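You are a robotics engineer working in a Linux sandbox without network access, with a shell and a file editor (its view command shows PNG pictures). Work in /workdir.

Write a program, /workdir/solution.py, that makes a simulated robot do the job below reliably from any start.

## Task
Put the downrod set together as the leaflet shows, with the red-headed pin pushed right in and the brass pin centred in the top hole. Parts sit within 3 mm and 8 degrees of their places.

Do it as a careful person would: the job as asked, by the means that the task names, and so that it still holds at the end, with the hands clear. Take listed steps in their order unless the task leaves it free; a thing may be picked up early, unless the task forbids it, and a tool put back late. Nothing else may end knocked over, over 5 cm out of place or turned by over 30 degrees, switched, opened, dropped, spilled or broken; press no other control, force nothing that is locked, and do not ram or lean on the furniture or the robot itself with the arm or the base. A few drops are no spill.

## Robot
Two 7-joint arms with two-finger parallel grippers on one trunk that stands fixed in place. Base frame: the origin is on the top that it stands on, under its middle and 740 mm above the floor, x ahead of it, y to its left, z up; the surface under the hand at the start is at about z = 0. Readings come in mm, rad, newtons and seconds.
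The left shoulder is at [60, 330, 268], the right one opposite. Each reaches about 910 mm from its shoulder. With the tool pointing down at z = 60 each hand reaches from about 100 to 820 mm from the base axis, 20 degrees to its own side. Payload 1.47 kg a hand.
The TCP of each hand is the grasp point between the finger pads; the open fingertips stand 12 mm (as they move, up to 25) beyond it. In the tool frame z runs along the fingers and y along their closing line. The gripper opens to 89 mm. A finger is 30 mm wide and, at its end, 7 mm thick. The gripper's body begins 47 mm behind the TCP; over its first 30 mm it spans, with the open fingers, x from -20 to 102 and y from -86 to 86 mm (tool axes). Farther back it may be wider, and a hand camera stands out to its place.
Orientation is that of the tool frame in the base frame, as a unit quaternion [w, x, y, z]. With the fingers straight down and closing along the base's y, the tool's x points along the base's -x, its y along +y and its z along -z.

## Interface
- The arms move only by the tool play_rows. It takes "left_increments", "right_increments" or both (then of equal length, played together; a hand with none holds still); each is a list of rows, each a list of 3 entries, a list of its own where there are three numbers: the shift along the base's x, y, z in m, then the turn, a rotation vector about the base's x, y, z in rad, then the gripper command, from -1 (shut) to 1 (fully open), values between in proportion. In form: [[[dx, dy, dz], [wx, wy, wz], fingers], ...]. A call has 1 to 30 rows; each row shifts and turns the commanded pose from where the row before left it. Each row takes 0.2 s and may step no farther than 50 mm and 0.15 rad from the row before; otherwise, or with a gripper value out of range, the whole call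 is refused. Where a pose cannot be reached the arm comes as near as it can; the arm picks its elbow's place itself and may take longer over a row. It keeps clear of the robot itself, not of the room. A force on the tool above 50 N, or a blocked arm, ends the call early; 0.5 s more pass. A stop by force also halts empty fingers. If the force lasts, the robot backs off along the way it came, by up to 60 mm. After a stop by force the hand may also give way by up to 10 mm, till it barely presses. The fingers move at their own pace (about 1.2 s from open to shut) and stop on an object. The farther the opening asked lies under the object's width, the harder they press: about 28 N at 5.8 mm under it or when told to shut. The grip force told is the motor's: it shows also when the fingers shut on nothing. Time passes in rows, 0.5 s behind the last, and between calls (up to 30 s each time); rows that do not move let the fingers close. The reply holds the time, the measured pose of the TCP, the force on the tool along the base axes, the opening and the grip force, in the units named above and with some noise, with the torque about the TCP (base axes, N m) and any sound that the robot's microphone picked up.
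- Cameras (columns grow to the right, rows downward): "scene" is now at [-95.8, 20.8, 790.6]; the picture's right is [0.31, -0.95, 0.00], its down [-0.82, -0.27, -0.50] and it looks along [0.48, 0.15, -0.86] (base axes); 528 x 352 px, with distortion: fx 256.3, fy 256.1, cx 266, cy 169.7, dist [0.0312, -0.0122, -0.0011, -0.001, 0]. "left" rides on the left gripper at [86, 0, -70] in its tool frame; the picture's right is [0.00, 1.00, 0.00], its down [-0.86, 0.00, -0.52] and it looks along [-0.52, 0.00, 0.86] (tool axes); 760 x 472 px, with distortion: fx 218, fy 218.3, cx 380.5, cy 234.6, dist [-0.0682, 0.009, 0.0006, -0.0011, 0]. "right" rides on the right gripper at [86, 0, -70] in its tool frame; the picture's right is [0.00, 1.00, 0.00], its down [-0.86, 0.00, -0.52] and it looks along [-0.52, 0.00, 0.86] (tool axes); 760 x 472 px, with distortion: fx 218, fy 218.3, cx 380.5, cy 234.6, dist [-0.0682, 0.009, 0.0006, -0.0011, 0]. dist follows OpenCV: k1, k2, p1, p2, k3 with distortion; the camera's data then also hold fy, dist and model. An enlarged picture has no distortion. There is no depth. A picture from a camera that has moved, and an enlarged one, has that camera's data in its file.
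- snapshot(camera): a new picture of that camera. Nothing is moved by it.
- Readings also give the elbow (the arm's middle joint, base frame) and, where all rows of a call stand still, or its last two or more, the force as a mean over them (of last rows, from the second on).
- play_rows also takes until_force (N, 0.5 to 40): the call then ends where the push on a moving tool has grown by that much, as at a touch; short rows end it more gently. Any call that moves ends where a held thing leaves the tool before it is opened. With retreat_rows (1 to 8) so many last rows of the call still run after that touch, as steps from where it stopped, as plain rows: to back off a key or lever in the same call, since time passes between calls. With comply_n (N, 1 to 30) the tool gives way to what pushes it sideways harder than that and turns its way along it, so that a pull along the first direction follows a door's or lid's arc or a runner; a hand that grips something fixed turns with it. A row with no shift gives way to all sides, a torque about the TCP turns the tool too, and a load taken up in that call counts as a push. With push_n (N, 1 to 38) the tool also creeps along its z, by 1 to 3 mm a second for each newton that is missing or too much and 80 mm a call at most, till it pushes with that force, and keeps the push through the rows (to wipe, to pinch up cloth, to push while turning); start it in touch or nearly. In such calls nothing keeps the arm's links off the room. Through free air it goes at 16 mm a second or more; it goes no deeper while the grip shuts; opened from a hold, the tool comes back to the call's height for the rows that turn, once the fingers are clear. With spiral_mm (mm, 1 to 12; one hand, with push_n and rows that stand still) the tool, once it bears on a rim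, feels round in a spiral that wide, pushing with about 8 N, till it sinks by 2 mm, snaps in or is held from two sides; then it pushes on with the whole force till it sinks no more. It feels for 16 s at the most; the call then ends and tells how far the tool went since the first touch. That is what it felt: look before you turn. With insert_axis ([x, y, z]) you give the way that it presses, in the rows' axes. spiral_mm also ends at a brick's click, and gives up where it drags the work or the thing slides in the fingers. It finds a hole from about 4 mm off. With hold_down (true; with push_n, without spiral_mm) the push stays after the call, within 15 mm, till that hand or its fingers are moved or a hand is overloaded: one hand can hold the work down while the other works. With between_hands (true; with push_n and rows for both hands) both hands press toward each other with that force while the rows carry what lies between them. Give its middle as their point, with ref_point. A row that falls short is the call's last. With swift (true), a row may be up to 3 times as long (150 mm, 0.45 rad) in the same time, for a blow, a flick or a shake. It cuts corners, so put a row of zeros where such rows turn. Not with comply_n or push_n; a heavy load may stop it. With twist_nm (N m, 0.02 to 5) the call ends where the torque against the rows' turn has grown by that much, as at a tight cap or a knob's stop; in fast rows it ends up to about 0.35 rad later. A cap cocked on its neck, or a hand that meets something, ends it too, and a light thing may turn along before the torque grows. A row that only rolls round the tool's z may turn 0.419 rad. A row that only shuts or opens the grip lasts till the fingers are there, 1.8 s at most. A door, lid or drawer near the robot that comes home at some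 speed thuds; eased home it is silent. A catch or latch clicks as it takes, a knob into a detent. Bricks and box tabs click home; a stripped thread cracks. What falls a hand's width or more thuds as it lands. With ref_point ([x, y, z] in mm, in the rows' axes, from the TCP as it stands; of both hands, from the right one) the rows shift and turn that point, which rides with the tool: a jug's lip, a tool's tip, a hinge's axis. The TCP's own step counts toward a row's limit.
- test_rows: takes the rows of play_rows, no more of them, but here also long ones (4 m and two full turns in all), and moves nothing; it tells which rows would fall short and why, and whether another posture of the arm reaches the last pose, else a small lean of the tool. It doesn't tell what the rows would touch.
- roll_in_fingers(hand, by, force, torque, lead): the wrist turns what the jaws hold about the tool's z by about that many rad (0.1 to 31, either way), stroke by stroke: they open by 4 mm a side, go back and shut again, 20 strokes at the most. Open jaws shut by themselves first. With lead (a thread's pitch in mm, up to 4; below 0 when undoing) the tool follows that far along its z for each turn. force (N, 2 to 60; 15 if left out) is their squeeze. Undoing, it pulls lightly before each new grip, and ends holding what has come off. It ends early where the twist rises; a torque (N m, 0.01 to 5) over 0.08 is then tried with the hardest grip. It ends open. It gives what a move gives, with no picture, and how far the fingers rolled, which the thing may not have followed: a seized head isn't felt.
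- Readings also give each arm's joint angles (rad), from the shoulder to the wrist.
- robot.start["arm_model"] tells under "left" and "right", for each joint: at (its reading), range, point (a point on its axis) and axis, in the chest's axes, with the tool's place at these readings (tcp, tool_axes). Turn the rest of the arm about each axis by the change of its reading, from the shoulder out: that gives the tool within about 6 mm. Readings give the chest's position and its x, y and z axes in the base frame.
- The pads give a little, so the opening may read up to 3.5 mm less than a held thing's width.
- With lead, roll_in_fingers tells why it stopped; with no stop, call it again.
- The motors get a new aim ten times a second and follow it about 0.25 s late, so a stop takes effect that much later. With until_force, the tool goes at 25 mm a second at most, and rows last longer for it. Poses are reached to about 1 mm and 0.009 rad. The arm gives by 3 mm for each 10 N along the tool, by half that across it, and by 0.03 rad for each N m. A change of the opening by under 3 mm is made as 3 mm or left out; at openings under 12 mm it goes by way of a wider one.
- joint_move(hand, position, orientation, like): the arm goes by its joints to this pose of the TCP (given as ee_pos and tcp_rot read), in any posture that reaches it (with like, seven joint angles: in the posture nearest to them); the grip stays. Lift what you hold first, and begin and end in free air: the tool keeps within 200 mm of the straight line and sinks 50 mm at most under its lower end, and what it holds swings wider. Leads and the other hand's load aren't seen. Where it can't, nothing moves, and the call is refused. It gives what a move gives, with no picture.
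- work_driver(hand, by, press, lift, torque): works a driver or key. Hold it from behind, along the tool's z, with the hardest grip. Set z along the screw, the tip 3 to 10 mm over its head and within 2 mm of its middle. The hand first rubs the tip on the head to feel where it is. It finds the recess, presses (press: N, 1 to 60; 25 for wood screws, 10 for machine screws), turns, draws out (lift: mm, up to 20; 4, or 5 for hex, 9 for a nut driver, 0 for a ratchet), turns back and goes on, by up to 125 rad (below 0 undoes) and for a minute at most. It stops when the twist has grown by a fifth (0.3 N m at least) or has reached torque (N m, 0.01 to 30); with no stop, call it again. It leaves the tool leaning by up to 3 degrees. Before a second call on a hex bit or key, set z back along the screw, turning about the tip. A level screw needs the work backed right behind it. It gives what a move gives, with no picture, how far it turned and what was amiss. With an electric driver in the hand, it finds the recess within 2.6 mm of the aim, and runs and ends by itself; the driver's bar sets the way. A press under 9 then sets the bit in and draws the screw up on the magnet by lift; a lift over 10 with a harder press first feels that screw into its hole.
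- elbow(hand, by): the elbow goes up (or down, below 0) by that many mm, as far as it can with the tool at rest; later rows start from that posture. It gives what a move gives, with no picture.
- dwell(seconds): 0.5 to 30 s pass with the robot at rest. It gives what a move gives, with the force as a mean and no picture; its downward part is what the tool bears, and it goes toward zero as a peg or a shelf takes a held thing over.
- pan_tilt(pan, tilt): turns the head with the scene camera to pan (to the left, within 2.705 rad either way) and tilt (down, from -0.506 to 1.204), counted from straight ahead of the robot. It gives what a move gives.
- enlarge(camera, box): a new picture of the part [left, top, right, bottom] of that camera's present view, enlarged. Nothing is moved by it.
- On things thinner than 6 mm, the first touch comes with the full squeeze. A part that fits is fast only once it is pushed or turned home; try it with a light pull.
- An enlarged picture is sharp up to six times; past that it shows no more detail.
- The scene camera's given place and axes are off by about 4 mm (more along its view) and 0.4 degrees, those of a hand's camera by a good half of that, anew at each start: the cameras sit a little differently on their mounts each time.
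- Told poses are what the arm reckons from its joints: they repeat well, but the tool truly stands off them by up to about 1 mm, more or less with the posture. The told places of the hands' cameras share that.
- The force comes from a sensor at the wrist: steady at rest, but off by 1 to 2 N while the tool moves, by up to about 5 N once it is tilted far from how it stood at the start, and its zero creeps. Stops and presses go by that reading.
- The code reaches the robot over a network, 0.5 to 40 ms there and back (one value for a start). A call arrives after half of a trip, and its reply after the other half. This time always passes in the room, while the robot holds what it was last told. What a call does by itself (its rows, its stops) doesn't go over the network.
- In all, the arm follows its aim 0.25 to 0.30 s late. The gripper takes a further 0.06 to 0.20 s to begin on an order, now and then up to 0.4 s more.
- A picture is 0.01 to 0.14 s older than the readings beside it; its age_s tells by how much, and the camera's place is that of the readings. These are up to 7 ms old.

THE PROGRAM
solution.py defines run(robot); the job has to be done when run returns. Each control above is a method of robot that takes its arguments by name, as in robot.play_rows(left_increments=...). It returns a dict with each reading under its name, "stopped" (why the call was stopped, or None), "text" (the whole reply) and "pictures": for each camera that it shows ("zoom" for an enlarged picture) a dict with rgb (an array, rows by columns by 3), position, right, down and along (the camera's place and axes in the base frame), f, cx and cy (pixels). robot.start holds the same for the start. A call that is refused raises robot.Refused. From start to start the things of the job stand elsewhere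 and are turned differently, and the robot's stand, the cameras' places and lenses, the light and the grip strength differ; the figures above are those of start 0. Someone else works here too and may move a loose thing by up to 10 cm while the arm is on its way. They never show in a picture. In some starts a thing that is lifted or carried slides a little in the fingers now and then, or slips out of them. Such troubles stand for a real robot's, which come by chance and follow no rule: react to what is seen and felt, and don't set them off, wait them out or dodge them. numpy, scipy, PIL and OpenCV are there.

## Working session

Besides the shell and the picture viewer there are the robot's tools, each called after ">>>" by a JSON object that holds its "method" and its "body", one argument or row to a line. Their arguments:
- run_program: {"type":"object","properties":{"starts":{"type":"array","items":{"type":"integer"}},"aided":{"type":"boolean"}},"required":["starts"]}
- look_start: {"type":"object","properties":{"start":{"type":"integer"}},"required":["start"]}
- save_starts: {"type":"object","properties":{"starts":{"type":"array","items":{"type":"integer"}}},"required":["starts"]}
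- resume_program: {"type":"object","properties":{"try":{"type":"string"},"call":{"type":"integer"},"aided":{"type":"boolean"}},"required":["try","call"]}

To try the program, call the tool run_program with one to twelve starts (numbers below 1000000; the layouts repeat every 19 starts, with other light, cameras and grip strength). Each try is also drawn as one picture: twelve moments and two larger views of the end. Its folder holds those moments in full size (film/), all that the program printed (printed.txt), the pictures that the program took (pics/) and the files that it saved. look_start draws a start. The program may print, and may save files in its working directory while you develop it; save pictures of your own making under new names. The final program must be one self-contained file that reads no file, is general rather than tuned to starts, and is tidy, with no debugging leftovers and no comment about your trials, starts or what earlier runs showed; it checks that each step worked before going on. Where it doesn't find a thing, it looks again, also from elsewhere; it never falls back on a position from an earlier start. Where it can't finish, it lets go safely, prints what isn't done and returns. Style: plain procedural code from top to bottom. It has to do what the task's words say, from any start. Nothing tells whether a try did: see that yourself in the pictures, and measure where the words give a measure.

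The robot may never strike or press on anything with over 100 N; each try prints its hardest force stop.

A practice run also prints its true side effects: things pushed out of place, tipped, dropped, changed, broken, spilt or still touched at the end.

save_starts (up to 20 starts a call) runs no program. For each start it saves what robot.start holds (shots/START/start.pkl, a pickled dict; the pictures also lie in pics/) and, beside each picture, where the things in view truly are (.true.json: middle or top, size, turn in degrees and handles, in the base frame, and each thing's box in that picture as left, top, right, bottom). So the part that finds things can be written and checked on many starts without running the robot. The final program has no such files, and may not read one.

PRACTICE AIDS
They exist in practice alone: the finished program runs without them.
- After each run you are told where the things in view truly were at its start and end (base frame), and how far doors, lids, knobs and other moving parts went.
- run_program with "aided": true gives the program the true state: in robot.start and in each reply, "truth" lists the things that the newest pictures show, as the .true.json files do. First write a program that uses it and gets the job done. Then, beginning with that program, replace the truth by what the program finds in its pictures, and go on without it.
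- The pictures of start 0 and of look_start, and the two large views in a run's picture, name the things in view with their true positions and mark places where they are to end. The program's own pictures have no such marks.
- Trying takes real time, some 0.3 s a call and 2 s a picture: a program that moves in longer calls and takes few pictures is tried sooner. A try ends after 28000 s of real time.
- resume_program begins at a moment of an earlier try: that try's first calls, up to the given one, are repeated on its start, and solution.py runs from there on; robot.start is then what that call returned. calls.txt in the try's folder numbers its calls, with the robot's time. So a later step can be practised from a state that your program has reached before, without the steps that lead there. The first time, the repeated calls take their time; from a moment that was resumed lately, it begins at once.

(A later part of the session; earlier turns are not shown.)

>>> {"method": "run_program", "body": {
  "starts": [100,101,102,103,104,105,106,107,108,109,110,111]
}}

```text
start 100: the program ran to its end; ended at 735 s after 464 calls; force stops 0; side effects: none; picture: runs/033_start100/film.png
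truly, at the start (base frame, mm): motor coupling middle [230.0, 341.0, 18.0], turned 80.0 degrees; short downrod middle [370.0, 355.0, 73.0], turned -60.0 degrees; red-headed pin middle [233.0, -134.0, 5.0], turned -26.0 degrees; coupling cover middle [136.0, 130.0, 23.0], turned 108.0 degrees; trim ring middle [173.0, 16.0, 6.0], turned 174.0 degrees; ceiling cup middle [343.0, -154.0, 23.0], turned -1.0 degrees; hanger ball middle [351.0, 176.0, 15.0], turned 52.0 degrees; brass pin middle [271.0, -46.0, 6.0], turned -100.0 degrees; downrod leaflet middle [597.0, 38.0, 133.0], turned -84.0 degrees
truly, at the end (base frame, mm): motor coupling middle [264.0, 86.0, 18.0], turned -61.0 degrees; short downrod middle [264.0, 86.0, 78.0], turned -61.0 degrees; red-headed pin middle [262.0, 91.0, 22.0], turned 119.0 degrees; coupling cover middle [264.0, 86.0, 29.0], turned 102.0 degrees; trim ring middle [265.0, 86.0, 58.0], turned 175.0 degrees; ceiling cup middle [264.0, 86.0, 86.0], turned 43.0 degrees; hanger ball middle [265.0, 86.0, 81.0], turned 45.0 degrees; brass pin middle [264.0, 87.0, 133.0], turned -61.0 degrees
rod: the rod slipped out of the fingers
trim ring: the trim ring slipped out of the fingers
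hanger ball: the hanger ball would not go down
brass pin: the brass pin slipped out of the fingers
The downrod set is together.

start 101: the program ran to its end; ended at 558 s after 384 calls; force stops 0; side effects: none; picture: runs/033_start101/film.png
truly, at the start (base frame, mm): motor coupling middle [439.0, -144.0, 18.0], turned 145.0 degrees; short downrod middle [223.0, 18.0, 73.0], turned -15.0 degrees; red-headed pin middle [322.0, -409.0, 5.0], turned 17.0 degrees; coupling cover middle [184.0, -272.0, 23.0], turned -127.0 degrees; trim ring middle [320.0, -35.0, 6.0], turned -58.0 degrees; ceiling cup middle [525.0, -385.0, 23.0], turned 124.0 degrees; hanger ball middle [557.0, -522.0, 15.0], turned 147.0 degrees; brass pin middle [310.0, -244.0, 3.0], turned 155.0 degrees; downrod leaflet middle [491.0, 63.0, 133.0], turned -46.0 degrees
truly, at the end (base frame, mm): motor coupling middle [259.0, -120.0, 18.0], turned 135.0 degrees; short downrod middle [258.0, -120.0, 78.0], turned -46.0 degrees; red-headed pin middle [262.0, -124.0, 22.0], turned -45.0 degrees; coupling cover middle [258.0, -119.0, 29.0], turned -80.0 degrees; trim ring middle [258.0, -119.0, 58.0], turned -17.0 degrees; ceiling cup middle [259.0, -119.0, 86.0], turned -116.0 degrees; hanger ball middle [258.0, -119.0, 81.0], turned 164.0 degrees; brass pin middle [257.0, -119.0, 133.0], turned -47.0 degrees; downrod leaflet middle [491.0, 63.0, 133.0], turned -46.0 degrees
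The downrod set is together.

start 102: the program ran to its end; ended at 497 s after 352 calls; force stops 0; side effects: none; picture: runs/033_start102/film.png
truly, at the start (base frame, mm): motor coupling middle [212.0, 96.0, 18.0], turned -106.0 degrees; short downrod middle [370.0, 255.0, 73.0], turned -60.0 degrees; red-headed pin middle [260.0, -115.0, 8.0], turned 177.0 degrees; coupling cover middle [351.0, 104.0, 23.0], turned -83.0 degrees; trim ring middle [161.0, 262.0, 6.0], turned 128.0 degrees; ceiling cup middle [377.0, -161.0, 23.0], turned -60.0 degrees; hanger ball middle [174.0, -109.0, 15.0], turned 143.0 degrees; brass pin middle [389.0, 13.0, 3.0], turned -37.0 degrees; downrod leaflet middle [596.0, -3.0, 133.0], turned -94.0 degrees
truly, at the end (base frame, mm): motor coupling middle [193.0, 56.0, 18.0], turned -90.0 degrees; short downrod middle [193.0, 56.0, 78.0], turned -92.0 degrees; red-headed pin middle [193.0, 62.0, 22.0], turned 89.0 degrees; coupling cover middle [193.0, 56.0, 29.0], turned -162.0 degrees; trim ring middle [193.0, 57.0, 58.0], turned 79.0 degrees; ceiling cup middle [193.0, 57.0, 86.0], turned -155.0 degrees; hanger ball middle [193.0, 56.0, 81.0], turned 129.0 degrees; brass pin middle [193.0, 56.0, 133.0], turned -92.0 degrees
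The downrod set is together.

start 103: the program ran to its end; ended at 546 s after 370 calls; force stops 0; side effects: none; picture: runs/033_start103/film.png
truly, at the start (base frame, mm): motor coupling middle [310.0, 264.0, 18.0], turned -53.0 degrees; short downrod middle [320.0, 505.0, 73.0], turned -60.0 degrees; red-headed pin middle [207.0, -13.0, 5.0], turned 39.0 degrees; coupling cover middle [125.0, 441.0, 23.0], turned 2.0 degrees; trim ring middle [149.0, 225.0, 6.0], turned -144.0 degrees; ceiling cup middle [366.0, 85.0, 23.0], turned -73.0 degrees; hanger ball middle [426.0, 275.0, 15.0], turned 72.0 degrees; brass pin middle [100.0, 150.0, 3.0], turned 90.0 degrees; downrod leaflet middle [592.0, 301.0, 133.0], turned -93.0 degrees
truly, at the end (base frame, mm): motor coupling middle [262.0, -124.0, 18.0], turned -75.0 degrees; short downrod middle [262.0, -124.0, 78.0], turned 106.0 degrees; coupling cover middle [262.0, -124.0, 29.0], turned -74.0 degrees; trim ring middle [262.0, -124.0, 58.0], turned -82.0 degrees; ceiling cup middle [263.0, -123.0, 86.0], turned -87.0 degrees; hanger ball middle [262.0, -123.0, 81.0], turned 57.0 degrees; brass pin middle [262.0, -123.0, 133.0], turned 107.0 degrees; downrod leaflet middle [592.0, 301.0, 133.0], turned -93.0 degrees
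The downrod set is together.

start 104: the program ran to its end; ended at 551 s after 366 calls; force stops 0; side effects: none; picture: runs/033_start104/film.png
truly, at the start (base frame, mm): motor coupling middle [112.0, -138.0, 18.0], turned 145.0 degrees; short downrod middle [370.0, 255.0, 73.0], turned -60.0 degrees; red-headed pin middle [262.0, -124.0, 16.0], turned -90.0 degrees; coupling cover middle [494.0, 356.0, 23.0], turned 30.0 degrees; trim ring middle [218.0, 241.0, 6.0], turned 129.0 degrees; ceiling cup middle [184.0, 63.0, 23.0], turned 36.0 degrees; hanger ball middle [447.0, 3.0, 15.0], turned -70.0 degrees; brass pin middle [305.0, 57.0, 3.0], turned -42.0 degrees; downrod leaflet middle [617.0, 3.0, 133.0], turned -90.0 degrees
truly, at the end (base frame, mm): motor coupling middle [403.0, -113.0, 18.0], turned 151.0 degrees; short downrod middle [403.0, -113.0, 78.0], turned -29.0 degrees; red-headed pin middle [399.0, -111.0, 22.0], turned 151.0 degrees; coupling cover middle [403.0, -113.0, 29.0], turned -30.0 degrees; trim ring middle [403.0, -113.0, 58.0], turned 87.0 degrees; ceiling cup middle [403.0, -113.0, 86.0], turned 65.0 degrees; hanger ball middle [403.0, -114.0, 81.0], turned -71.0 degrees; brass pin middle [403.0, -114.0, 133.0], turned -28.0 degrees
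trim ring: the trim ring slipped out of the fingers
The downrod set is together.

start 105: the program ran to its end; ended at 548 s after 378 calls; force stops 0; side effects: none; picture: runs/033_start105/film.png
truly, at the start (base frame, mm): motor coupling middle [272.0, 62.0, 18.0], turned -144.0 degrees; short downrod middle [370.0, 255.0, 73.0], turned -60.0 degrees; red-headed pin middle [355.0, 8.0, 5.0], turned 95.0 degrees; coupling cover middle [401.0, -132.0, 23.0], turned 48.0 degrees; trim ring middle [118.0, 198.0, 6.0], turned 38.0 degrees; ceiling cup middle [213.0, -337.0, 23.0], turned -82.0 degrees; hanger ball middle [384.0, -278.0, 15.0], turned 34.0 degrees; brass pin middle [261.0, -54.0, 3.0], turned -43.0 degrees; downrod leaflet middle [581.0, -36.0, 133.0], turned -86.0 degrees
truly, at the end (base frame, mm): motor coupling middle [269.0, 119.0, 18.0], turned -120.0 degrees; short downrod middle [269.0, 119.0, 78.0], turned -120.0 degrees; red-headed pin middle [271.0, 123.0, 22.0], turned 61.0 degrees; coupling cover middle [269.0, 119.0, 29.0], turned 74.0 degrees; trim ring middle [269.0, 119.0, 58.0], turned 50.0 degrees; ceiling cup middle [268.0, 118.0, 86.0], turned 99.0 degrees; hanger ball middle [269.0, 119.0, 81.0], turned 77.0 degrees; brass pin middle [268.0, 119.0, 133.0], turned 61.0 degrees
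cover: the cover slipped out of the fingers
The downrod set is together.

start 106: the program ran to its end; ended at 514 s after 362 calls; force stops 0; side effects: none; picture: runs/033_start106/film.png
truly, at the start (base frame, mm): motor coupling middle [137.0, -241.0, 18.0], turned 30.0 degrees; short downrod middle [152.0, 88.0, 73.0], turned -15.0 degrees; red-headed pin middle [211.0, -294.0, 5.0], turned -128.0 degrees; coupling cover middle [195.0, -91.0, 23.0], turned -93.0 degrees; trim ring middle [288.0, 4.0, 6.0], turned -46.0 degrees; ceiling cup middle [517.0, -367.0, 23.0], turned 84.0 degrees; hanger ball middle [466.0, -169.0, 15.0], turned -73.0 degrees; brass pin middle [395.0, -121.0, 3.0], turned 17.0 degrees; downrod leaflet middle [526.0, 68.0, 133.0], turned -44.0 degrees
truly, at the end (base frame, mm): motor coupling middle [292.0, -106.0, 18.0], turned 62.0 degrees; short downrod middle [292.0, -106.0, 78.0], turned -118.0 degrees; red-headed pin middle [290.0, -111.0, 22.0], turned -119.0 degrees; coupling cover middle [293.0, -106.0, 29.0], turned -124.0 degrees; trim ring middle [292.0, -106.0, 58.0], turned -74.0 degrees; ceiling cup middle [292.0, -107.0, 86.0], turned 159.0 degrees; hanger ball middle [292.0, -106.0, 81.0], turned -58.0 degrees; brass pin middle [293.0, -106.0, 133.0], turned 62.0 degrees; downrod leaflet middle [526.0, 68.0, 133.0], turned -44.0 degrees
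The downrod set is together.

start 107: the program ran to its end; ended at 585 s after 383 calls; force stops 0; side effects: none; picture: runs/033_start107/film.png
truly, at the start (base frame, mm): motor coupling middle [412.0, 195.0, 18.0], turned -180.0 degrees; short downrod middle [370.0, 455.0, 73.0], turned -60.0 degrees; red-headed pin middle [80.0, 72.0, 5.0], turned 62.0 degrees; coupling cover middle [169.0, 128.0, 23.0], turned 176.0 degrees; trim ring middle [247.0, 284.0, 6.0], turned 112.0 degrees; ceiling cup middle [288.0, -125.0, 23.0], turned -161.0 degrees; hanger ball middle [347.0, 285.0, 15.0], turned -172.0 degrees; brass pin middle [367.0, 124.0, 3.0], turned -122.0 degrees; downrod leaflet middle [602.0, 229.0, 133.0], turned -94.0 degrees
truly, at the end (base frame, mm): motor coupling middle [371.0, -9.0, 18.0], turned 90.0 degrees; short downrod middle [371.0, -9.0, 78.0], turned -91.0 degrees; coupling cover middle [371.0, -9.0, 29.0], turned -175.0 degrees; trim ring middle [371.0, -10.0, 58.0], turned 70.0 degrees; ceiling cup middle [371.0, -9.0, 86.0], turned -175.0 degrees; hanger ball middle [372.0, -9.0, 81.0], turned 143.0 degrees; brass pin middle [371.0, -10.0, 133.0], turned -93.0 degrees
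cover: the cover slipped out of the fingers
The downrod set is together.

start 108: the program ran to its end; ended at 491 s after 335 calls; force stops 0; side effects: none; picture: runs/033_start108/film.png
truly, at the start (base frame, mm): motor coupling middle [353.0, -120.0, 18.0], turned -72.0 degrees; short downrod middle [370.0, 155.0, 73.0], turned -60.0 degrees; red-headed pin middle [188.0, -163.0, 5.0], turned 27.0 degrees; coupling cover middle [283.0, 61.0, 23.0], turned -179.0 degrees; trim ring middle [138.0, 82.0, 6.0], turned 71.0 degrees; ceiling cup middle [222.0, -397.0, 23.0], turned -82.0 degrees; hanger ball middle [233.0, -89.0, 15.0], turned 157.0 degrees; brass pin middle [429.0, -201.0, 3.0], turned 5.0 degrees; downrod leaflet middle [598.0, -75.0, 133.0], turned -84.0 degrees
truly, at the end (base frame, mm): motor coupling middle [370.0, -70.0, 18.0], turned -90.0 degrees; short downrod middle [370.0, -70.0, 78.0], turned -91.0 degrees; red-headed pin middle [370.0, -65.0, 22.0], turned 90.0 degrees; coupling cover middle [370.0, -70.0, 29.0], turned 164.0 degrees; trim ring middle [370.0, -70.0, 58.0], turned 85.0 degrees; ceiling cup middle [370.0, -71.0, 86.0], turned 85.0 degrees; hanger ball middle [370.0, -70.0, 81.0], turned 133.0 degrees; brass pin middle [370.0, -70.0, 133.0], turned 88.0 degrees
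The downrod set is together.

start 109: the program ran to its end; ended at 518 s after 352 calls; force stops 0; side effects: none; picture: runs/033_start109/film.png
truly, at the start (base frame, mm): motor coupling middle [362.0, 53.0, 18.0], turned -4.0 degrees; short downrod middle [320.0, 455.0, 73.0], turned -60.0 degrees; red-headed pin middle [212.0, 76.0, 16.0], turned -90.0 degrees; coupling cover middle [207.0, 336.0, 23.0], turned -14.0 degrees; trim ring middle [250.0, 203.0, 6.0], turned -165.0 degrees; ceiling cup middle [118.0, 205.0, 23.0], turned -2.0 degrees; hanger ball middle [105.0, 61.0, 15.0], turned -130.0 degrees; brass pin middle [356.0, 189.0, 3.0], turned 53.0 degrees; downrod leaflet middle [554.0, 242.0, 133.0], turned -82.0 degrees
truly, at the end (base frame, mm): motor coupling middle [300.0, -69.0, 18.0], turned -60.0 degrees; short downrod middle [300.0, -69.0, 78.0], turned -61.0 degrees; coupling cover middle [300.0, -68.0, 29.0], turned -76.0 degrees; trim ring middle [299.0, -69.0, 58.0], turned 163.0 degrees; ceiling cup middle [300.0, -68.0, 86.0], turned 87.0 degrees; hanger ball middle [300.0, -69.0, 81.0], turned -85.0 degrees; brass pin middle [300.0, -68.0, 133.0], turned -61.0 degrees; downrod leaflet middle [554.0, 242.0, 133.0], turned -82.0 degrees
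The downrod set is together.

start 110: the program ran to its end; ended at 662 s after 429 calls; force stops 0; side effects: none; picture: runs/033_start110/film.png
truly, at the start (base frame, mm): motor coupling middle [367.0, 138.0, 18.0], turned -14.0 degrees; short downrod middle [320.0, 405.0, 73.0], turned -60.0 degrees; red-headed pin middle [203.0, -74.0, 5.0], turned -59.0 degrees; coupling cover middle [190.0, 186.0, 23.0], turned -55.0 degrees; trim ring middle [86.0, 153.0, 6.0], turned -11.0 degrees; ceiling cup middle [93.0, -118.0, 23.0], turned 94.0 degrees; hanger ball middle [383.0, -8.0, 15.0], turned 18.0 degrees; brass pin middle [274.0, 128.0, 3.0], turned -62.0 degrees; downrod leaflet middle [579.0, 168.0, 133.0], turned -92.0 degrees
truly, at the end (base frame, mm): motor coupling middle [311.0, -149.0, 18.0], turned -60.0 degrees; short downrod middle [310.0, -148.0, 78.0], turned -60.0 degrees; red-headed pin middle [313.0, -153.0, 22.0], turned -60.0 degrees; coupling cover middle [311.0, -148.0, 29.0], turned -136.0 degrees; trim ring middle [311.0, -149.0, 58.0], turned 43.0 degrees; ceiling cup middle [311.0, -149.0, 86.0], turned 109.0 degrees; hanger ball middle [311.0, -149.0, 81.0], turned 2.0 degrees; brass pin middle [310.0, -148.0, 133.0], turned -60.0 degrees
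coupling: the coupling slipped out of the fingers
trim ring: the trim ring slipped out of the fingers
The downrod set is together.

start 111: the program ran to its end; ended at 552 s after 353 calls; force stops 0; side effects: none; picture: runs/033_start111/film.png
truly, at the start (base frame, mm): motor coupling middle [382.0, 180.0, 18.0], turned 32.0 degrees; short downrod middle [320.0, 405.0, 73.0], turned -60.0 degrees; red-headed pin middle [208.0, 95.0, 5.0], turned 8.0 degrees; coupling cover middle [170.0, 389.0, 23.0], turned 109.0 degrees; trim ring middle [76.0, 192.0, 6.0], turned 88.0 degrees; ceiling cup middle [332.0, -98.0, 23.0], turned -153.0 degrees; hanger ball middle [142.0, -26.0, 15.0], turned -99.0 degrees; brass pin middle [216.0, 203.0, 3.0], turned 76.0 degrees; downrod leaflet middle [585.0, 65.0, 133.0], turned -94.0 degrees
truly, at the end (base frame, mm): motor coupling middle [354.0, 141.0, 18.0], turned 59.0 degrees; short downrod middle [354.0, 141.0, 78.0], turned -122.0 degrees; red-headed pin middle [352.0, 137.0, 22.0], turned -120.0 degrees; coupling cover middle [354.0, 141.0, 29.0], turned 40.0 degrees; trim ring middle [354.0, 141.0, 58.0], turned 137.0 degrees; ceiling cup middle [354.0, 141.0, 86.0], turned -78.0 degrees; hanger ball middle [355.0, 141.0, 81.0], turned -54.0 degrees; brass pin middle [354.0, 141.0, 133.0], turned -122.0 degrees
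cover: the cover slipped out of the fingers
brass pin: the brass pin slipped out of the fingers
The downrod set is together.
```

View /workdir/runs/033_start100/film.png

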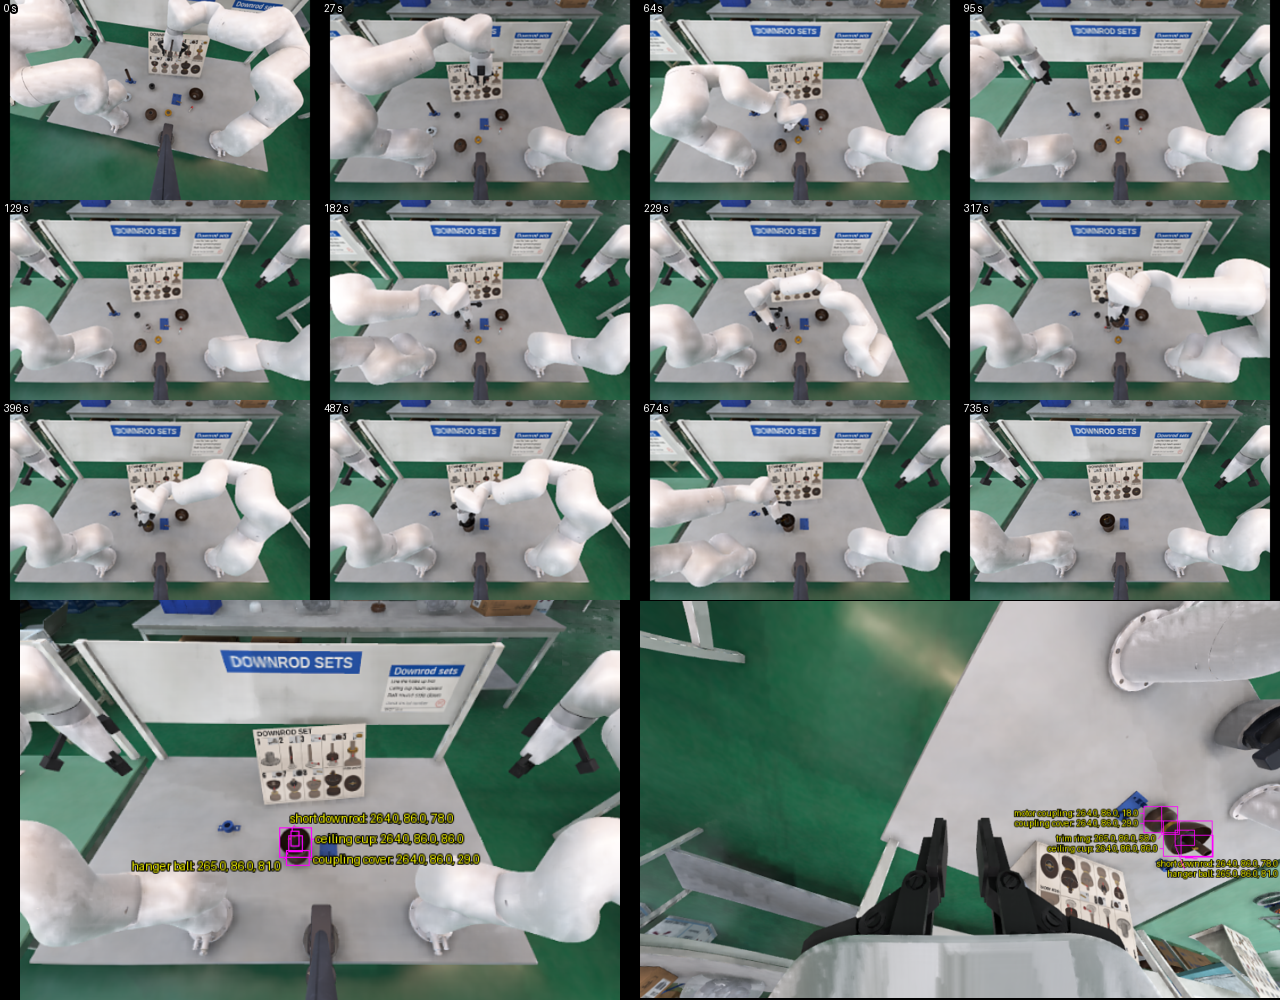

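```bash
cd /workdir && wc -l runs/033_start100/calls.txt && sed -n '330,400p' runs/033_start100/calls.txt | cut -c1-170; ls runs/033_start100/pics | tail -60 | tr '\n' ' '
```

```text
464 runs/033_start100/calls.txt
330 521.5 s play_rows
331 523.4 s play_rows
332 526.2 s play_rows
333 530.4 s play_rows
334 532.1 s play_rows
335 534.3 s play_rows
336 534.4 s test_rows
337 537.1 s play_rows
338 538.0 s elbow
339 538.0 s enlarge
340 538.3 s enlarge
341 539.7 s test_rows
342 546.3 s play_rows
343 548.7 s play_rows
344 548.7 s test_rows
345 555.3 s play_rows
346 557.1 s play_rows
347 558.0 s elbow
348 558.0 s enlarge
349 558.5 s enlarge
350 559.7 s test_rows
351 561.4 s play_rows
352 562.3 s elbow
353 562.3 s enlarge
354 564.5 s play_rows
355 567.3 s play_rows
356 569.0 s play_rows
357 570.7 s play_rows
358 572.4 s play_rows
359 572.4 s test_rows
360 575.0 s play_rows
361 575.8 s elbow
362 575.9 s enlarge
363 577.6 s test_rows
364 584.2 s play_rows
365 585.9 s play_rows
366 586.0 s test_rows
367 592.6 s play_rows
368 593.7 s play_rows
369 593.8 s enlarge
370 594.3 s enlarge
371 595.4 s test_rows
372 597.2 s play_rows
373 597.2 s enlarge
374 598.4 s test_rows
375 604.9 s play_rows
376 606.1 s play_rows
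377 606.1 s test_rows
378 612.7 s play_rows
379 614.9 s play_rows
380 615.8 s elbow
381 615.8 s enlarge
382 617.8 s play_rows
383 620.8 s play_rows
384 623.1 s play_rows
385 625.1 s play_rows
386 626.6 s play_rows
387 626.7 s enlarge
388 627.0 s test_rows
389 631.4 s play_rows
390 631.4 s enlarge
391 632.8 s play_rows
392 635.9 s play_rows
393 637.7 s play_rows
394 639.7 s play_rows
395 640.4 s test_rows
396 642.4 s play_rows
397 642.4 s enlarge
398 643.0 s enlarge
399 643.7 s test_rows
400 645.4 s play_rows
372_zoom.json 372_zoom.png 382_zoom.json 382_zoom.png 383_zoom.json 383_zoom.png 392_zoom.json 392_zoom.png 393_zoom.json 393_zoom.png 397_zoom.json 397_zoom.png 407_zoom.json 407_zoom.png 414_zoom.json 414_zoom.png 415_zoom.json 415_zoom.png 418_zoom.json 418_zoom.png 427_zoom.json 427_zoom.png 433_zoom.json 433_zoom.png 436_zoom.json 436_zoom.png 444_zoom.json 444_zoom.png 445_zoom.json 445_zoom.png 448_zoom.json 448_zoom.png 458_zoom.json 458_zoom.png 460_zoom.json 460_zoom.png 466_zoom.json 466_zoom.png 471_zoom.json 471_zoom.png 475_zoom.json 475_zoom.png 479_zoom.json 479_zoom.png 483_zoom.json 483_zoom.png 487_zoom.json 487_zoom.png 491_zoom.json 491_zoom.png 495_zoom.json 495_zoom.png 502_zoom.json 502_zoom.png 503_zoom.json 503_zoom.png 510_zoom.json 510_zoom.png 511_zoom.json 511_zoom.png 
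```

```bash
cd /workdir && sed -n '300,330p' runs/033_start100/calls.txt | tr '\n' ';'; echo; ls runs/033_start100/pics | grep png | tr '\n' ' ' | cut -c 600-1300; head -c 600 runs/033_start100/pics/372_zoom.json
```

```text
300 457.9 s play_rows;301 459.7 s play_rows;302 462.5 s play_rows;303 466.2 s play_rows;304 469.0 s play_rows;305 470.2 s play_rows;306 472.9 s play_rows;307 476.7 s play_rows;308 479.5 s play_rows;309 480.7 s play_rows;310 483.4 s play_rows;311 487.2 s play_rows;312 490.0 s play_rows;313 491.2 s play_rows;314 493.9 s play_rows;315 497.7 s play_rows;316 500.5 s play_rows;317 501.6 s play_rows;318 504.4 s play_rows;319 508.2 s play_rows;320 511.0 s play_rows;321 512.3 s play_rows;322 513.7 s play_rows;323 513.7 s test_rows;324 515.3 s play_rows;325 515.3 s enlarge;326 516.0 s test_rows;327 517.7 s play_rows;328 517.8 s enlarge;329 518.0 s enlarge;330 521.5 s play_rows;
 222_zoom.png 226_zoom.png 227_zoom.png 232_zoom.png 241_zoom.png 242_zoom.png 252_zoom.png 253_zoom.png 256_zoom.png 257_zoom.png 260_zoom.png 270_zoom.png 273_zoom.png 274_zoom.png 277_zoom.png 285_zoom.png 286_zoom.png 296_zoom.png 297_zoom.png 300_zoom.png 301_zoom.png 304_zoom.png 312_zoom.png 313_zoom.png 322_zoom.png 323_zoom.png 327_zoom.png 328_zoom.png 331_zoom.png 338_zoom.png 339_zoom.png 368_zoom.png 371_zoom.png 372_zoom.png 382_zoom.png 383_zoom.png 392_zoom.png 393_zoom.png 397_zoom.png 407_zoom.png 414_zoom.png 415_zoom.png 418_zoom.png 427_zoom.png 433_zoom.png 436_zoom.png 444_zoom.png 445_zoom.png 448_zoom.png 458_zoom.png 460_zoom.png 466_zoom.png 471_zoom.png 475_zoom.pn
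{"position": [267.2, 92.1, 285.0], "right": [0.8665, -0.4991, 0.0042], "down": [-0.4281, -0.7387, 0.5206], "along": [-0.2567, -0.4529, -0.8538], "f": 792.4, "cx": 372.0, "cy": 82.9, "age_s": 0.036}
```

```bash
cd /workdir && md5sum solution.py && python3 - <<'EOF'
from PIL import Image
names=[331,338,339,368,371,372]
ims=[Image.open(f'runs/033_start100/pics/{n}_zoom.png').convert('RGB') for n in names]
w,h=500,310
m=Image.new('RGB',(3*w,2*h))
for k,im in enumerate(ims): m.paste(im.resize((w,h)),((k%3)*w,(k//3)*h))
m.save('pics/m_100.png')
EOF
```

```text
e32adfab8caef654442194d98a68030f  solution.py
```

View /workdir/pics/m_100.png

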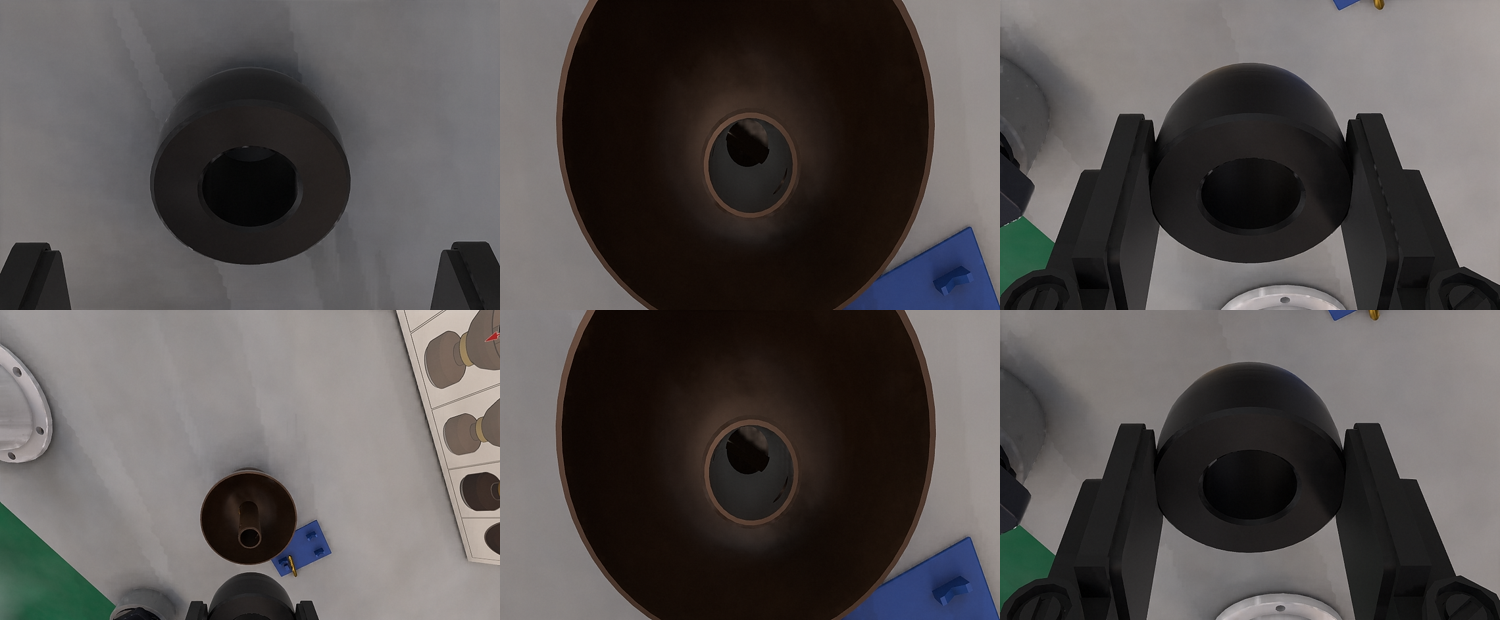

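>>> {"method": "run_program", "body": {
  "starts": [112,113,114,115,116,117,118,5003,41234,270015,777777,903210]
}}

```text
start 112: the program ran to its end; ended at 483 s after 343 calls; force stops 0; side effects: none; picture: runs/034_start112/film.png
truly, at the start (base frame, mm): motor coupling middle [191.0, 104.0, 18.0], turned 108.0 degrees; short downrod middle [370.0, 355.0, 73.0], turned -60.0 degrees; red-headed pin middle [172.0, -18.0, 5.0], turned 27.0 degrees; coupling cover middle [217.0, 219.0, 23.0], turned 30.0 degrees; trim ring middle [345.0, 209.0, 6.0], turned -10.0 degrees; ceiling cup middle [219.0, -118.0, 23.0], turned 66.0 degrees; hanger ball middle [424.0, 114.0, 15.0], turned -2.0 degrees; brass pin middle [333.0, 136.0, 3.0], turned -95.0 degrees; downrod leaflet middle [593.0, 36.0, 133.0], turned -98.0 degrees
truly, at the end (base frame, mm): motor coupling middle [207.0, 78.0, 18.0], turned 30.0 degrees; short downrod middle [207.0, 78.0, 78.0], turned -150.0 degrees; coupling cover middle [207.0, 78.0, 29.0], turned 0.0 degrees; trim ring middle [206.0, 78.0, 58.0], turned -75.0 degrees; ceiling cup middle [207.0, 78.0, 86.0], turned 21.0 degrees; hanger ball middle [207.0, 78.0, 81.0], turned -75.0 degrees; brass pin middle [207.0, 78.0, 133.0], turned -149.0 degrees
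The downrod set is together.

start 113: the program ran to its end; ended at 610 s after 421 calls; force stops 0; side effects: none; picture: runs/034_start113/film.png
truly, at the start (base frame, mm): motor coupling middle [323.0, -20.0, 18.0], turned 124.0 degrees; short downrod middle [370.0, 255.0, 73.0], turned -60.0 degrees; red-headed pin middle [158.0, -212.0, 5.0], turned 130.0 degrees; coupling cover middle [145.0, 72.0, 23.0], turned 5.0 degrees; trim ring middle [416.0, 322.0, 6.0], turned -20.0 degrees; ceiling cup middle [370.0, -281.0, 23.0], turned 81.0 degrees; hanger ball middle [252.0, 73.0, 15.0], turned 74.0 degrees; brass pin middle [332.0, -117.0, 6.0], turned -94.0 degrees; downrod leaflet middle [608.0, 120.0, 133.0], turned -98.0 degrees
truly, at the end (base frame, mm): motor coupling middle [382.0, 122.0, 18.0], turned -134.0 degrees; short downrod middle [382.0, 122.0, 78.0], turned -136.0 degrees; coupling cover middle [382.0, 122.0, 29.0], turned 40.0 degrees; trim ring middle [382.0, 122.0, 58.0], turned -82.0 degrees; ceiling cup middle [382.0, 122.0, 86.0], turned -158.0 degrees; hanger ball middle [382.0, 122.0, 81.0], turned 75.0 degrees; brass pin middle [383.0, 123.0, 133.0], turned 44.0 degrees
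trim ring: the trim ring slipped out of the fingers
trim ring: the trim ring slipped out of the fingers
trim ring: the trim ring slipped out of the fingers
brass pin: the brass pin slipped out of the fingers
The downrod set is together.

start 114: the program ran to its end; ended at 774 s after 529 calls; force stops 0; side effects: none; picture: runs/034_start114/film.png
truly, at the start (base frame, mm): motor coupling middle [408.0, 221.0, 18.0], turned -171.0 degrees; short downrod middle [370.0, 405.0, 73.0], turned -60.0 degrees; red-headed pin middle [428.0, 70.0, 5.0], turned -121.0 degrees; coupling cover middle [204.0, 430.0, 23.0], turned 135.0 degrees; trim ring middle [300.0, 315.0, 6.0], turned 62.0 degrees; ceiling cup middle [410.0, -83.0, 23.0], turned -43.0 degrees; hanger ball middle [190.0, 142.0, 15.0], turned -90.0 degrees; brass pin middle [302.0, 55.0, 6.0], turned -131.0 degrees; downrod leaflet middle [613.0, 196.0, 133.0], turned -93.0 degrees
truly, at the end (base frame, mm): motor coupling middle [231.0, -120.0, 18.0], turned 106.0 degrees; short downrod middle [231.0, -120.0, 78.0], turned 106.0 degrees; red-headed pin middle [230.0, -115.0, 22.0], turned 105.0 degrees; coupling cover middle [231.0, -120.0, 29.0], turned -61.0 degrees; trim ring middle [231.0, -121.0, 58.0], turned 48.0 degrees; ceiling cup middle [232.0, -121.0, 86.0], turned -101.0 degrees; hanger ball middle [231.0, -121.0, 81.0], turned -90.0 degrees; brass pin middle [232.0, -120.0, 133.0], turned -74.0 degrees
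rod: the rod slipped out of the fingers
red-headed pin: the red-headed pin slipped out of the fingers
trim ring: the trim ring slipped out of the fingers
trim ring: the fingers closed to 0 mm, not on the trim ring
ceiling cup: the ceiling cup slipped out of the fingers
hanger ball: the hanger ball slipped out of the fingers
brass pin: the brass pin slipped out of the fingers
brass pin: the brass pin slipped out of the fingers
The downrod set is together.

start 115: the program ran to its end; ended at 546 s after 377 calls; force stops 0; side effects: none; picture: runs/034_start115/film.png
truly, at the start (base frame, mm): motor coupling middle [355.0, 108.0, 18.0], turned -136.0 degrees; short downrod middle [320.0, 505.0, 73.0], turned -60.0 degrees; red-headed pin middle [175.0, 247.0, 5.0], turned -153.0 degrees; coupling cover middle [381.0, 234.0, 23.0], turned 45.0 degrees; trim ring middle [244.0, 554.0, 6.0], turned 120.0 degrees; ceiling cup middle [204.0, 15.0, 23.0], turned 81.0 degrees; hanger ball middle [280.0, 339.0, 15.0], turned -45.0 degrees; brass pin middle [301.0, 245.0, 3.0], turned 98.0 degrees; downrod leaflet middle [570.0, 238.0, 133.0], turned -91.0 degrees
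truly, at the end (base frame, mm): motor coupling middle [240.0, -159.0, 18.0], turned -76.0 degrees; short downrod middle [239.0, -159.0, 78.0], turned 105.0 degrees; red-headed pin middle [241.0, -164.0, 22.0], turned -76.0 degrees; coupling cover middle [240.0, -159.0, 29.0], turned 1.0 degrees; trim ring middle [239.0, -159.0, 58.0], turned 62.0 degrees; ceiling cup middle [239.0, -158.0, 86.0], turned 82.0 degrees; hanger ball middle [240.0, -159.0, 81.0], turned -119.0 degrees; brass pin middle [240.0, -159.0, 133.0], turned 105.0 degrees; downrod leaflet middle [570.0, 238.0, 133.0], turned -91.0 degrees
cover: the cover slipped out of the fingers
The downrod set is together.

start 116: the program ran to its end; ended at 493 s after 348 calls; force stops 0; side effects: none; picture: runs/034_start116/film.png
truly, at the start (base frame, mm): motor coupling middle [119.0, 84.0, 18.0], turned 83.0 degrees; short downrod middle [370.0, 455.0, 73.0], turned -60.0 degrees; red-headed pin middle [322.0, 177.0, 5.0], turned 22.0 degrees; coupling cover middle [418.0, 196.0, 23.0], turned -84.0 degrees; trim ring middle [359.0, 362.0, 6.0], turned -142.0 degrees; ceiling cup middle [356.0, -32.0, 23.0], turned 43.0 degrees; hanger ball middle [246.0, 332.0, 15.0], turned -148.0 degrees; brass pin middle [263.0, 257.0, 3.0], turned 166.0 degrees; downrod leaflet middle [616.0, 171.0, 133.0], turned -88.0 degrees
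truly, at the end (base frame, mm): motor coupling middle [220.0, -155.0, 18.0], turned 105.0 degrees; short downrod middle [220.0, -155.0, 78.0], turned -73.0 degrees; red-headed pin middle [219.0, -150.0, 22.0], turned 106.0 degrees; coupling cover middle [220.0, -155.0, 29.0], turned -138.0 degrees; trim ring middle [221.0, -155.0, 58.0], turned 111.0 degrees; ceiling cup middle [220.0, -155.0, 86.0], turned -32.0 degrees; hanger ball middle [220.0, -155.0, 81.0], turned 122.0 degrees; brass pin middle [221.0, -155.0, 133.0], turned 107.0 degrees
The downrod set is together.

start 117: the program ran to its end; ended at 513 s after 359 calls; force stops 0; side effects: none; picture: runs/034_start117/film.png
truly, at the start (base frame, mm): motor coupling middle [227.0, 196.0, 18.0], turned 53.0 degrees; short downrod middle [370.0, 455.0, 73.0], turned -60.0 degrees; red-headed pin middle [106.0, 114.0, 5.0], turned -87.0 degrees; coupling cover middle [291.0, 329.0, 23.0], turned -115.0 degrees; trim ring middle [503.0, 412.0, 6.0], turned 3.0 degrees; ceiling cup middle [409.0, -92.0, 23.0], turned -4.0 degrees; hanger ball middle [418.0, 214.0, 15.0], turned -95.0 degrees; brass pin middle [440.0, 23.0, 3.0], turned 57.0 degrees; downrod leaflet middle [622.0, 146.0, 133.0], turned -91.0 degrees
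truly, at the end (base frame, mm): motor coupling middle [219.0, -69.0, 18.0], turned 105.0 degrees; short downrod middle [219.0, -69.0, 78.0], turned -74.0 degrees; coupling cover middle [219.0, -69.0, 29.0], turned 159.0 degrees; trim ring middle [219.0, -69.0, 58.0], turned -177.0 degrees; ceiling cup middle [219.0, -69.0, 86.0], turned -48.0 degrees; hanger ball middle [219.0, -69.0, 81.0], turned -169.0 degrees; brass pin middle [219.0, -70.0, 133.0], turned 106.0 degrees
rod: the rod slipped out of the fingers
The downrod set is together.

start 118: the program ran to its end; ended at 972 s after 607 calls; force stops 0; side effects: none; picture: runs/034_start118/film.png
truly, at the start (base frame, mm): motor coupling middle [257.0, 101.0, 18.0], turned -157.0 degrees; short downrod middle [320.0, 405.0, 73.0], turned -60.0 degrees; red-headed pin middle [247.0, -65.0, 5.0], turned -6.0 degrees; coupling cover middle [315.0, 220.0, 23.0], turned 87.0 degrees; trim ring middle [139.0, 194.0, 6.0], turned -4.0 degrees; ceiling cup middle [288.0, -121.0, 23.0], turned 177.0 degrees; hanger ball middle [354.0, 22.0, 15.0], turned -84.0 degrees; brass pin middle [306.0, -12.0, 3.0], turned 54.0 degrees; downrod leaflet middle [553.0, 253.0, 133.0], turned -83.0 degrees
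truly, at the end (base frame, mm): motor coupling middle [218.0, 141.0, 18.0], turned -180.0 degrees; short downrod middle [218.0, 141.0, 78.0], turned 0.0 degrees; red-headed pin middle [223.0, 141.0, 22.0], turned 1.0 degrees; coupling cover middle [218.0, 141.0, 29.0], turned -39.0 degrees; trim ring middle [217.0, 141.0, 58.0], turned -64.0 degrees; ceiling cup middle [217.0, 141.0, 86.0], turned 73.0 degrees; hanger ball middle [217.0, 141.0, 81.0], turned -11.0 degrees; brass pin middle [218.0, 141.0, 133.0], turned -1.0 degrees; downrod leaflet middle [553.0, 253.0, 133.0], turned -83.0 degrees
red-headed pin: the red-headed pin slipped out of the fingers
red-headed pin: the red-headed pin slipped out of the fingers
red-headed pin: the red-headed pin slipped out of the fingers
ceiling cup: the ceiling cup slipped out of the fingers
hanger ball: the hanger ball does not sit in the fingers as it should
hanger ball: the hanger ball does not sit in the fingers as it should
hanger ball: the hanger ball slipped out of the fingers
hanger ball: the left arm fell short of its pose
The downrod set is together.

start 5003: the program ran to its end; ended at 515 s after 366 calls; force stops 0; side effects: none; picture: runs/034_start5003/film.png
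truly, at the start (base frame, mm): motor coupling middle [439.0, -144.0, 18.0], turned 145.0 degrees; short downrod middle [223.0, 18.0, 73.0], turned -15.0 degrees; red-headed pin middle [322.0, -409.0, 5.0], turned 17.0 degrees; coupling cover middle [184.0, -272.0, 23.0], turned -127.0 degrees; trim ring middle [320.0, -35.0, 6.0], turned -58.0 degrees; ceiling cup middle [525.0, -385.0, 23.0], turned 124.0 degrees; hanger ball middle [557.0, -522.0, 15.0], turned 147.0 degrees; brass pin middle [310.0, -244.0, 3.0], turned 155.0 degrees; downrod leaflet middle [491.0, 63.0, 133.0], turned -46.0 degrees
truly, at the end (base frame, mm): motor coupling middle [224.0, -118.0, 18.0], turned 135.0 degrees; short downrod middle [224.0, -118.0, 78.0], turned -45.0 degrees; red-headed pin middle [228.0, -122.0, 22.0], turned -46.0 degrees; coupling cover middle [225.0, -118.0, 29.0], turned -51.0 degrees; trim ring middle [225.0, -118.0, 58.0], turned 11.0 degrees; ceiling cup middle [224.0, -118.0, 86.0], turned -116.0 degrees; hanger ball middle [224.0, -118.0, 81.0], turned -76.0 degrees; brass pin middle [224.0, -117.0, 133.0], turned -45.0 degrees; downrod leaflet middle [491.0, 63.0, 133.0], turned -46.0 degrees
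The downrod set is together.

start 41234: the program ran to its end; ended at 633 s after 431 calls; force stops 0; side effects: none; picture: runs/034_start41234/film.png
truly, at the start (base frame, mm): motor coupling middle [257.0, 101.0, 18.0], turned -157.0 degrees; short downrod middle [320.0, 405.0, 73.0], turned -60.0 degrees; red-headed pin middle [247.0, -65.0, 5.0], turned -6.0 degrees; coupling cover middle [316.0, 220.0, 23.0], turned 87.0 degrees; trim ring middle [139.0, 194.0, 6.0], turned -4.0 degrees; ceiling cup middle [288.0, -121.0, 23.0], turned 177.0 degrees; hanger ball middle [354.0, 22.0, 15.0], turned -84.0 degrees; brass pin middle [306.0, -12.0, 3.0], turned 54.0 degrees; downrod leaflet middle [553.0, 253.0, 133.0], turned -83.0 degrees
truly, at the end (base frame, mm): motor coupling middle [220.0, 139.0, 18.0], turned 180.0 degrees; short downrod middle [219.0, 139.0, 78.0], turned 1.0 degrees; red-headed pin middle [225.0, 139.0, 22.0], turned 0.0 degrees; coupling cover middle [219.0, 139.0, 29.0], turned -42.0 degrees; trim ring middle [219.0, 139.0, 58.0], turned -42.0 degrees; ceiling cup middle [220.0, 139.0, 86.0], turned 70.0 degrees; hanger ball middle [219.0, 139.0, 81.0], turned 141.0 degrees; brass pin middle [219.0, 139.0, 133.0], turned 1.0 degrees; downrod leaflet middle [553.0, 253.0, 133.0], turned -83.0 degrees
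coupling: the coupling slipped out of the fingers
coupling: the coupling slipped out of the fingers
cover: the cover slipped out of the fingers
The downrod set is together.

start 270015: the program ran to its end; ended at 540 s after 377 calls; force stops 0; side effects: none; picture: runs/034_start270015/film.png
truly, at the start (base frame, mm): motor coupling middle [439.0, -144.0, 18.0], turned 145.0 degrees; short downrod middle [223.0, 18.0, 73.0], turned -15.0 degrees; red-headed pin middle [322.0, -409.0, 5.0], turned 17.0 degrees; coupling cover middle [184.0, -272.0, 23.0], turned -127.0 degrees; trim ring middle [320.0, -35.0, 6.0], turned -58.0 degrees; ceiling cup middle [525.0, -385.0, 23.0], turned 124.0 degrees; hanger ball middle [557.0, -522.0, 15.0], turned 147.0 degrees; brass pin middle [310.0, -244.0, 3.0], turned 155.0 degrees; downrod leaflet middle [491.0, 63.0, 133.0], turned -46.0 degrees
truly, at the end (base frame, mm): motor coupling middle [231.0, -119.0, 18.0], turned 136.0 degrees; short downrod middle [230.0, -119.0, 78.0], turned -46.0 degrees; red-headed pin middle [234.0, -123.0, 22.0], turned -45.0 degrees; coupling cover middle [231.0, -119.0, 29.0], turned -47.0 degrees; trim ring middle [231.0, -119.0, 58.0], turned 18.0 degrees; ceiling cup middle [231.0, -119.0, 86.0], turned 10.0 degrees; hanger ball middle [230.0, -119.0, 81.0], turned -76.0 degrees; brass pin middle [230.0, -119.0, 133.0], turned -46.0 degrees; downrod leaflet middle [491.0, 63.0, 133.0], turned -46.0 degrees
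The downrod set is together.

start 777777: the program ran to its end; ended at 518 s after 364 calls; force stops 0; side effects: none; picture: runs/034_start777777/film.png
truly, at the start (base frame, mm): motor coupling middle [412.0, 195.0, 18.0], turned -180.0 degrees; short downrod middle [370.0, 455.0, 73.0], turned -60.0 degrees; red-headed pin middle [80.0, 72.0, 5.0], turned 62.0 degrees; coupling cover middle [169.0, 128.0, 23.0], turned 176.0 degrees; trim ring middle [247.0, 285.0, 6.0], turned 112.0 degrees; ceiling cup middle [288.0, -125.0, 23.0], turned -161.0 degrees; hanger ball middle [347.0, 285.0, 15.0], turned -172.0 degrees; brass pin middle [367.0, 124.0, 3.0], turned -122.0 degrees; downrod leaflet middle [602.0, 229.0, 133.0], turned -94.0 degrees
truly, at the end (base frame, mm): motor coupling middle [370.0, -10.0, 18.0], turned 89.0 degrees; short downrod middle [370.0, -10.0, 78.0], turned -92.0 degrees; coupling cover middle [370.0, -10.0, 29.0], turned 165.0 degrees; trim ring middle [370.0, -10.0, 58.0], turned 68.0 degrees; ceiling cup middle [370.0, -10.0, 86.0], turned -161.0 degrees; hanger ball middle [370.0, -10.0, 81.0], turned 142.0 degrees; brass pin middle [370.0, -10.0, 133.0], turned -92.0 degrees
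The downrod set is together.

start 903210: the program ran to its end; ended at 483 s after 347 calls; force stops 0; side effects: none; picture: runs/034_start903210/film.png
truly, at the start (base frame, mm): motor coupling middle [212.0, 96.0, 18.0], turned -106.0 degrees; short downrod middle [370.0, 255.0, 73.0], turned -60.0 degrees; red-headed pin middle [260.0, -115.0, 8.0], turned 177.0 degrees; coupling cover middle [351.0, 104.0, 23.0], turned -83.0 degrees; trim ring middle [161.0, 262.0, 6.0], turned 128.0 degrees; ceiling cup middle [377.0, -161.0, 23.0], turned -60.0 degrees; hanger ball middle [174.0, -109.0, 15.0], turned 143.0 degrees; brass pin middle [389.0, 13.0, 3.0], turned -37.0 degrees; downrod leaflet middle [596.0, -3.0, 133.0], turned -94.0 degrees
truly, at the end (base frame, mm): motor coupling middle [191.0, 77.0, 18.0], turned -90.0 degrees; short downrod middle [191.0, 77.0, 78.0], turned -91.0 degrees; red-headed pin middle [191.0, 82.0, 22.0], turned 91.0 degrees; coupling cover middle [191.0, 76.0, 29.0], turned -160.0 degrees; trim ring middle [191.0, 76.0, 58.0], turned 110.0 degrees; ceiling cup middle [192.0, 76.0, 86.0], turned -149.0 degrees; hanger ball middle [191.0, 76.0, 81.0], turned 99.0 degrees; brass pin middle [191.0, 76.0, 133.0], turned -92.0 degrees
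The downrod set is together.
```

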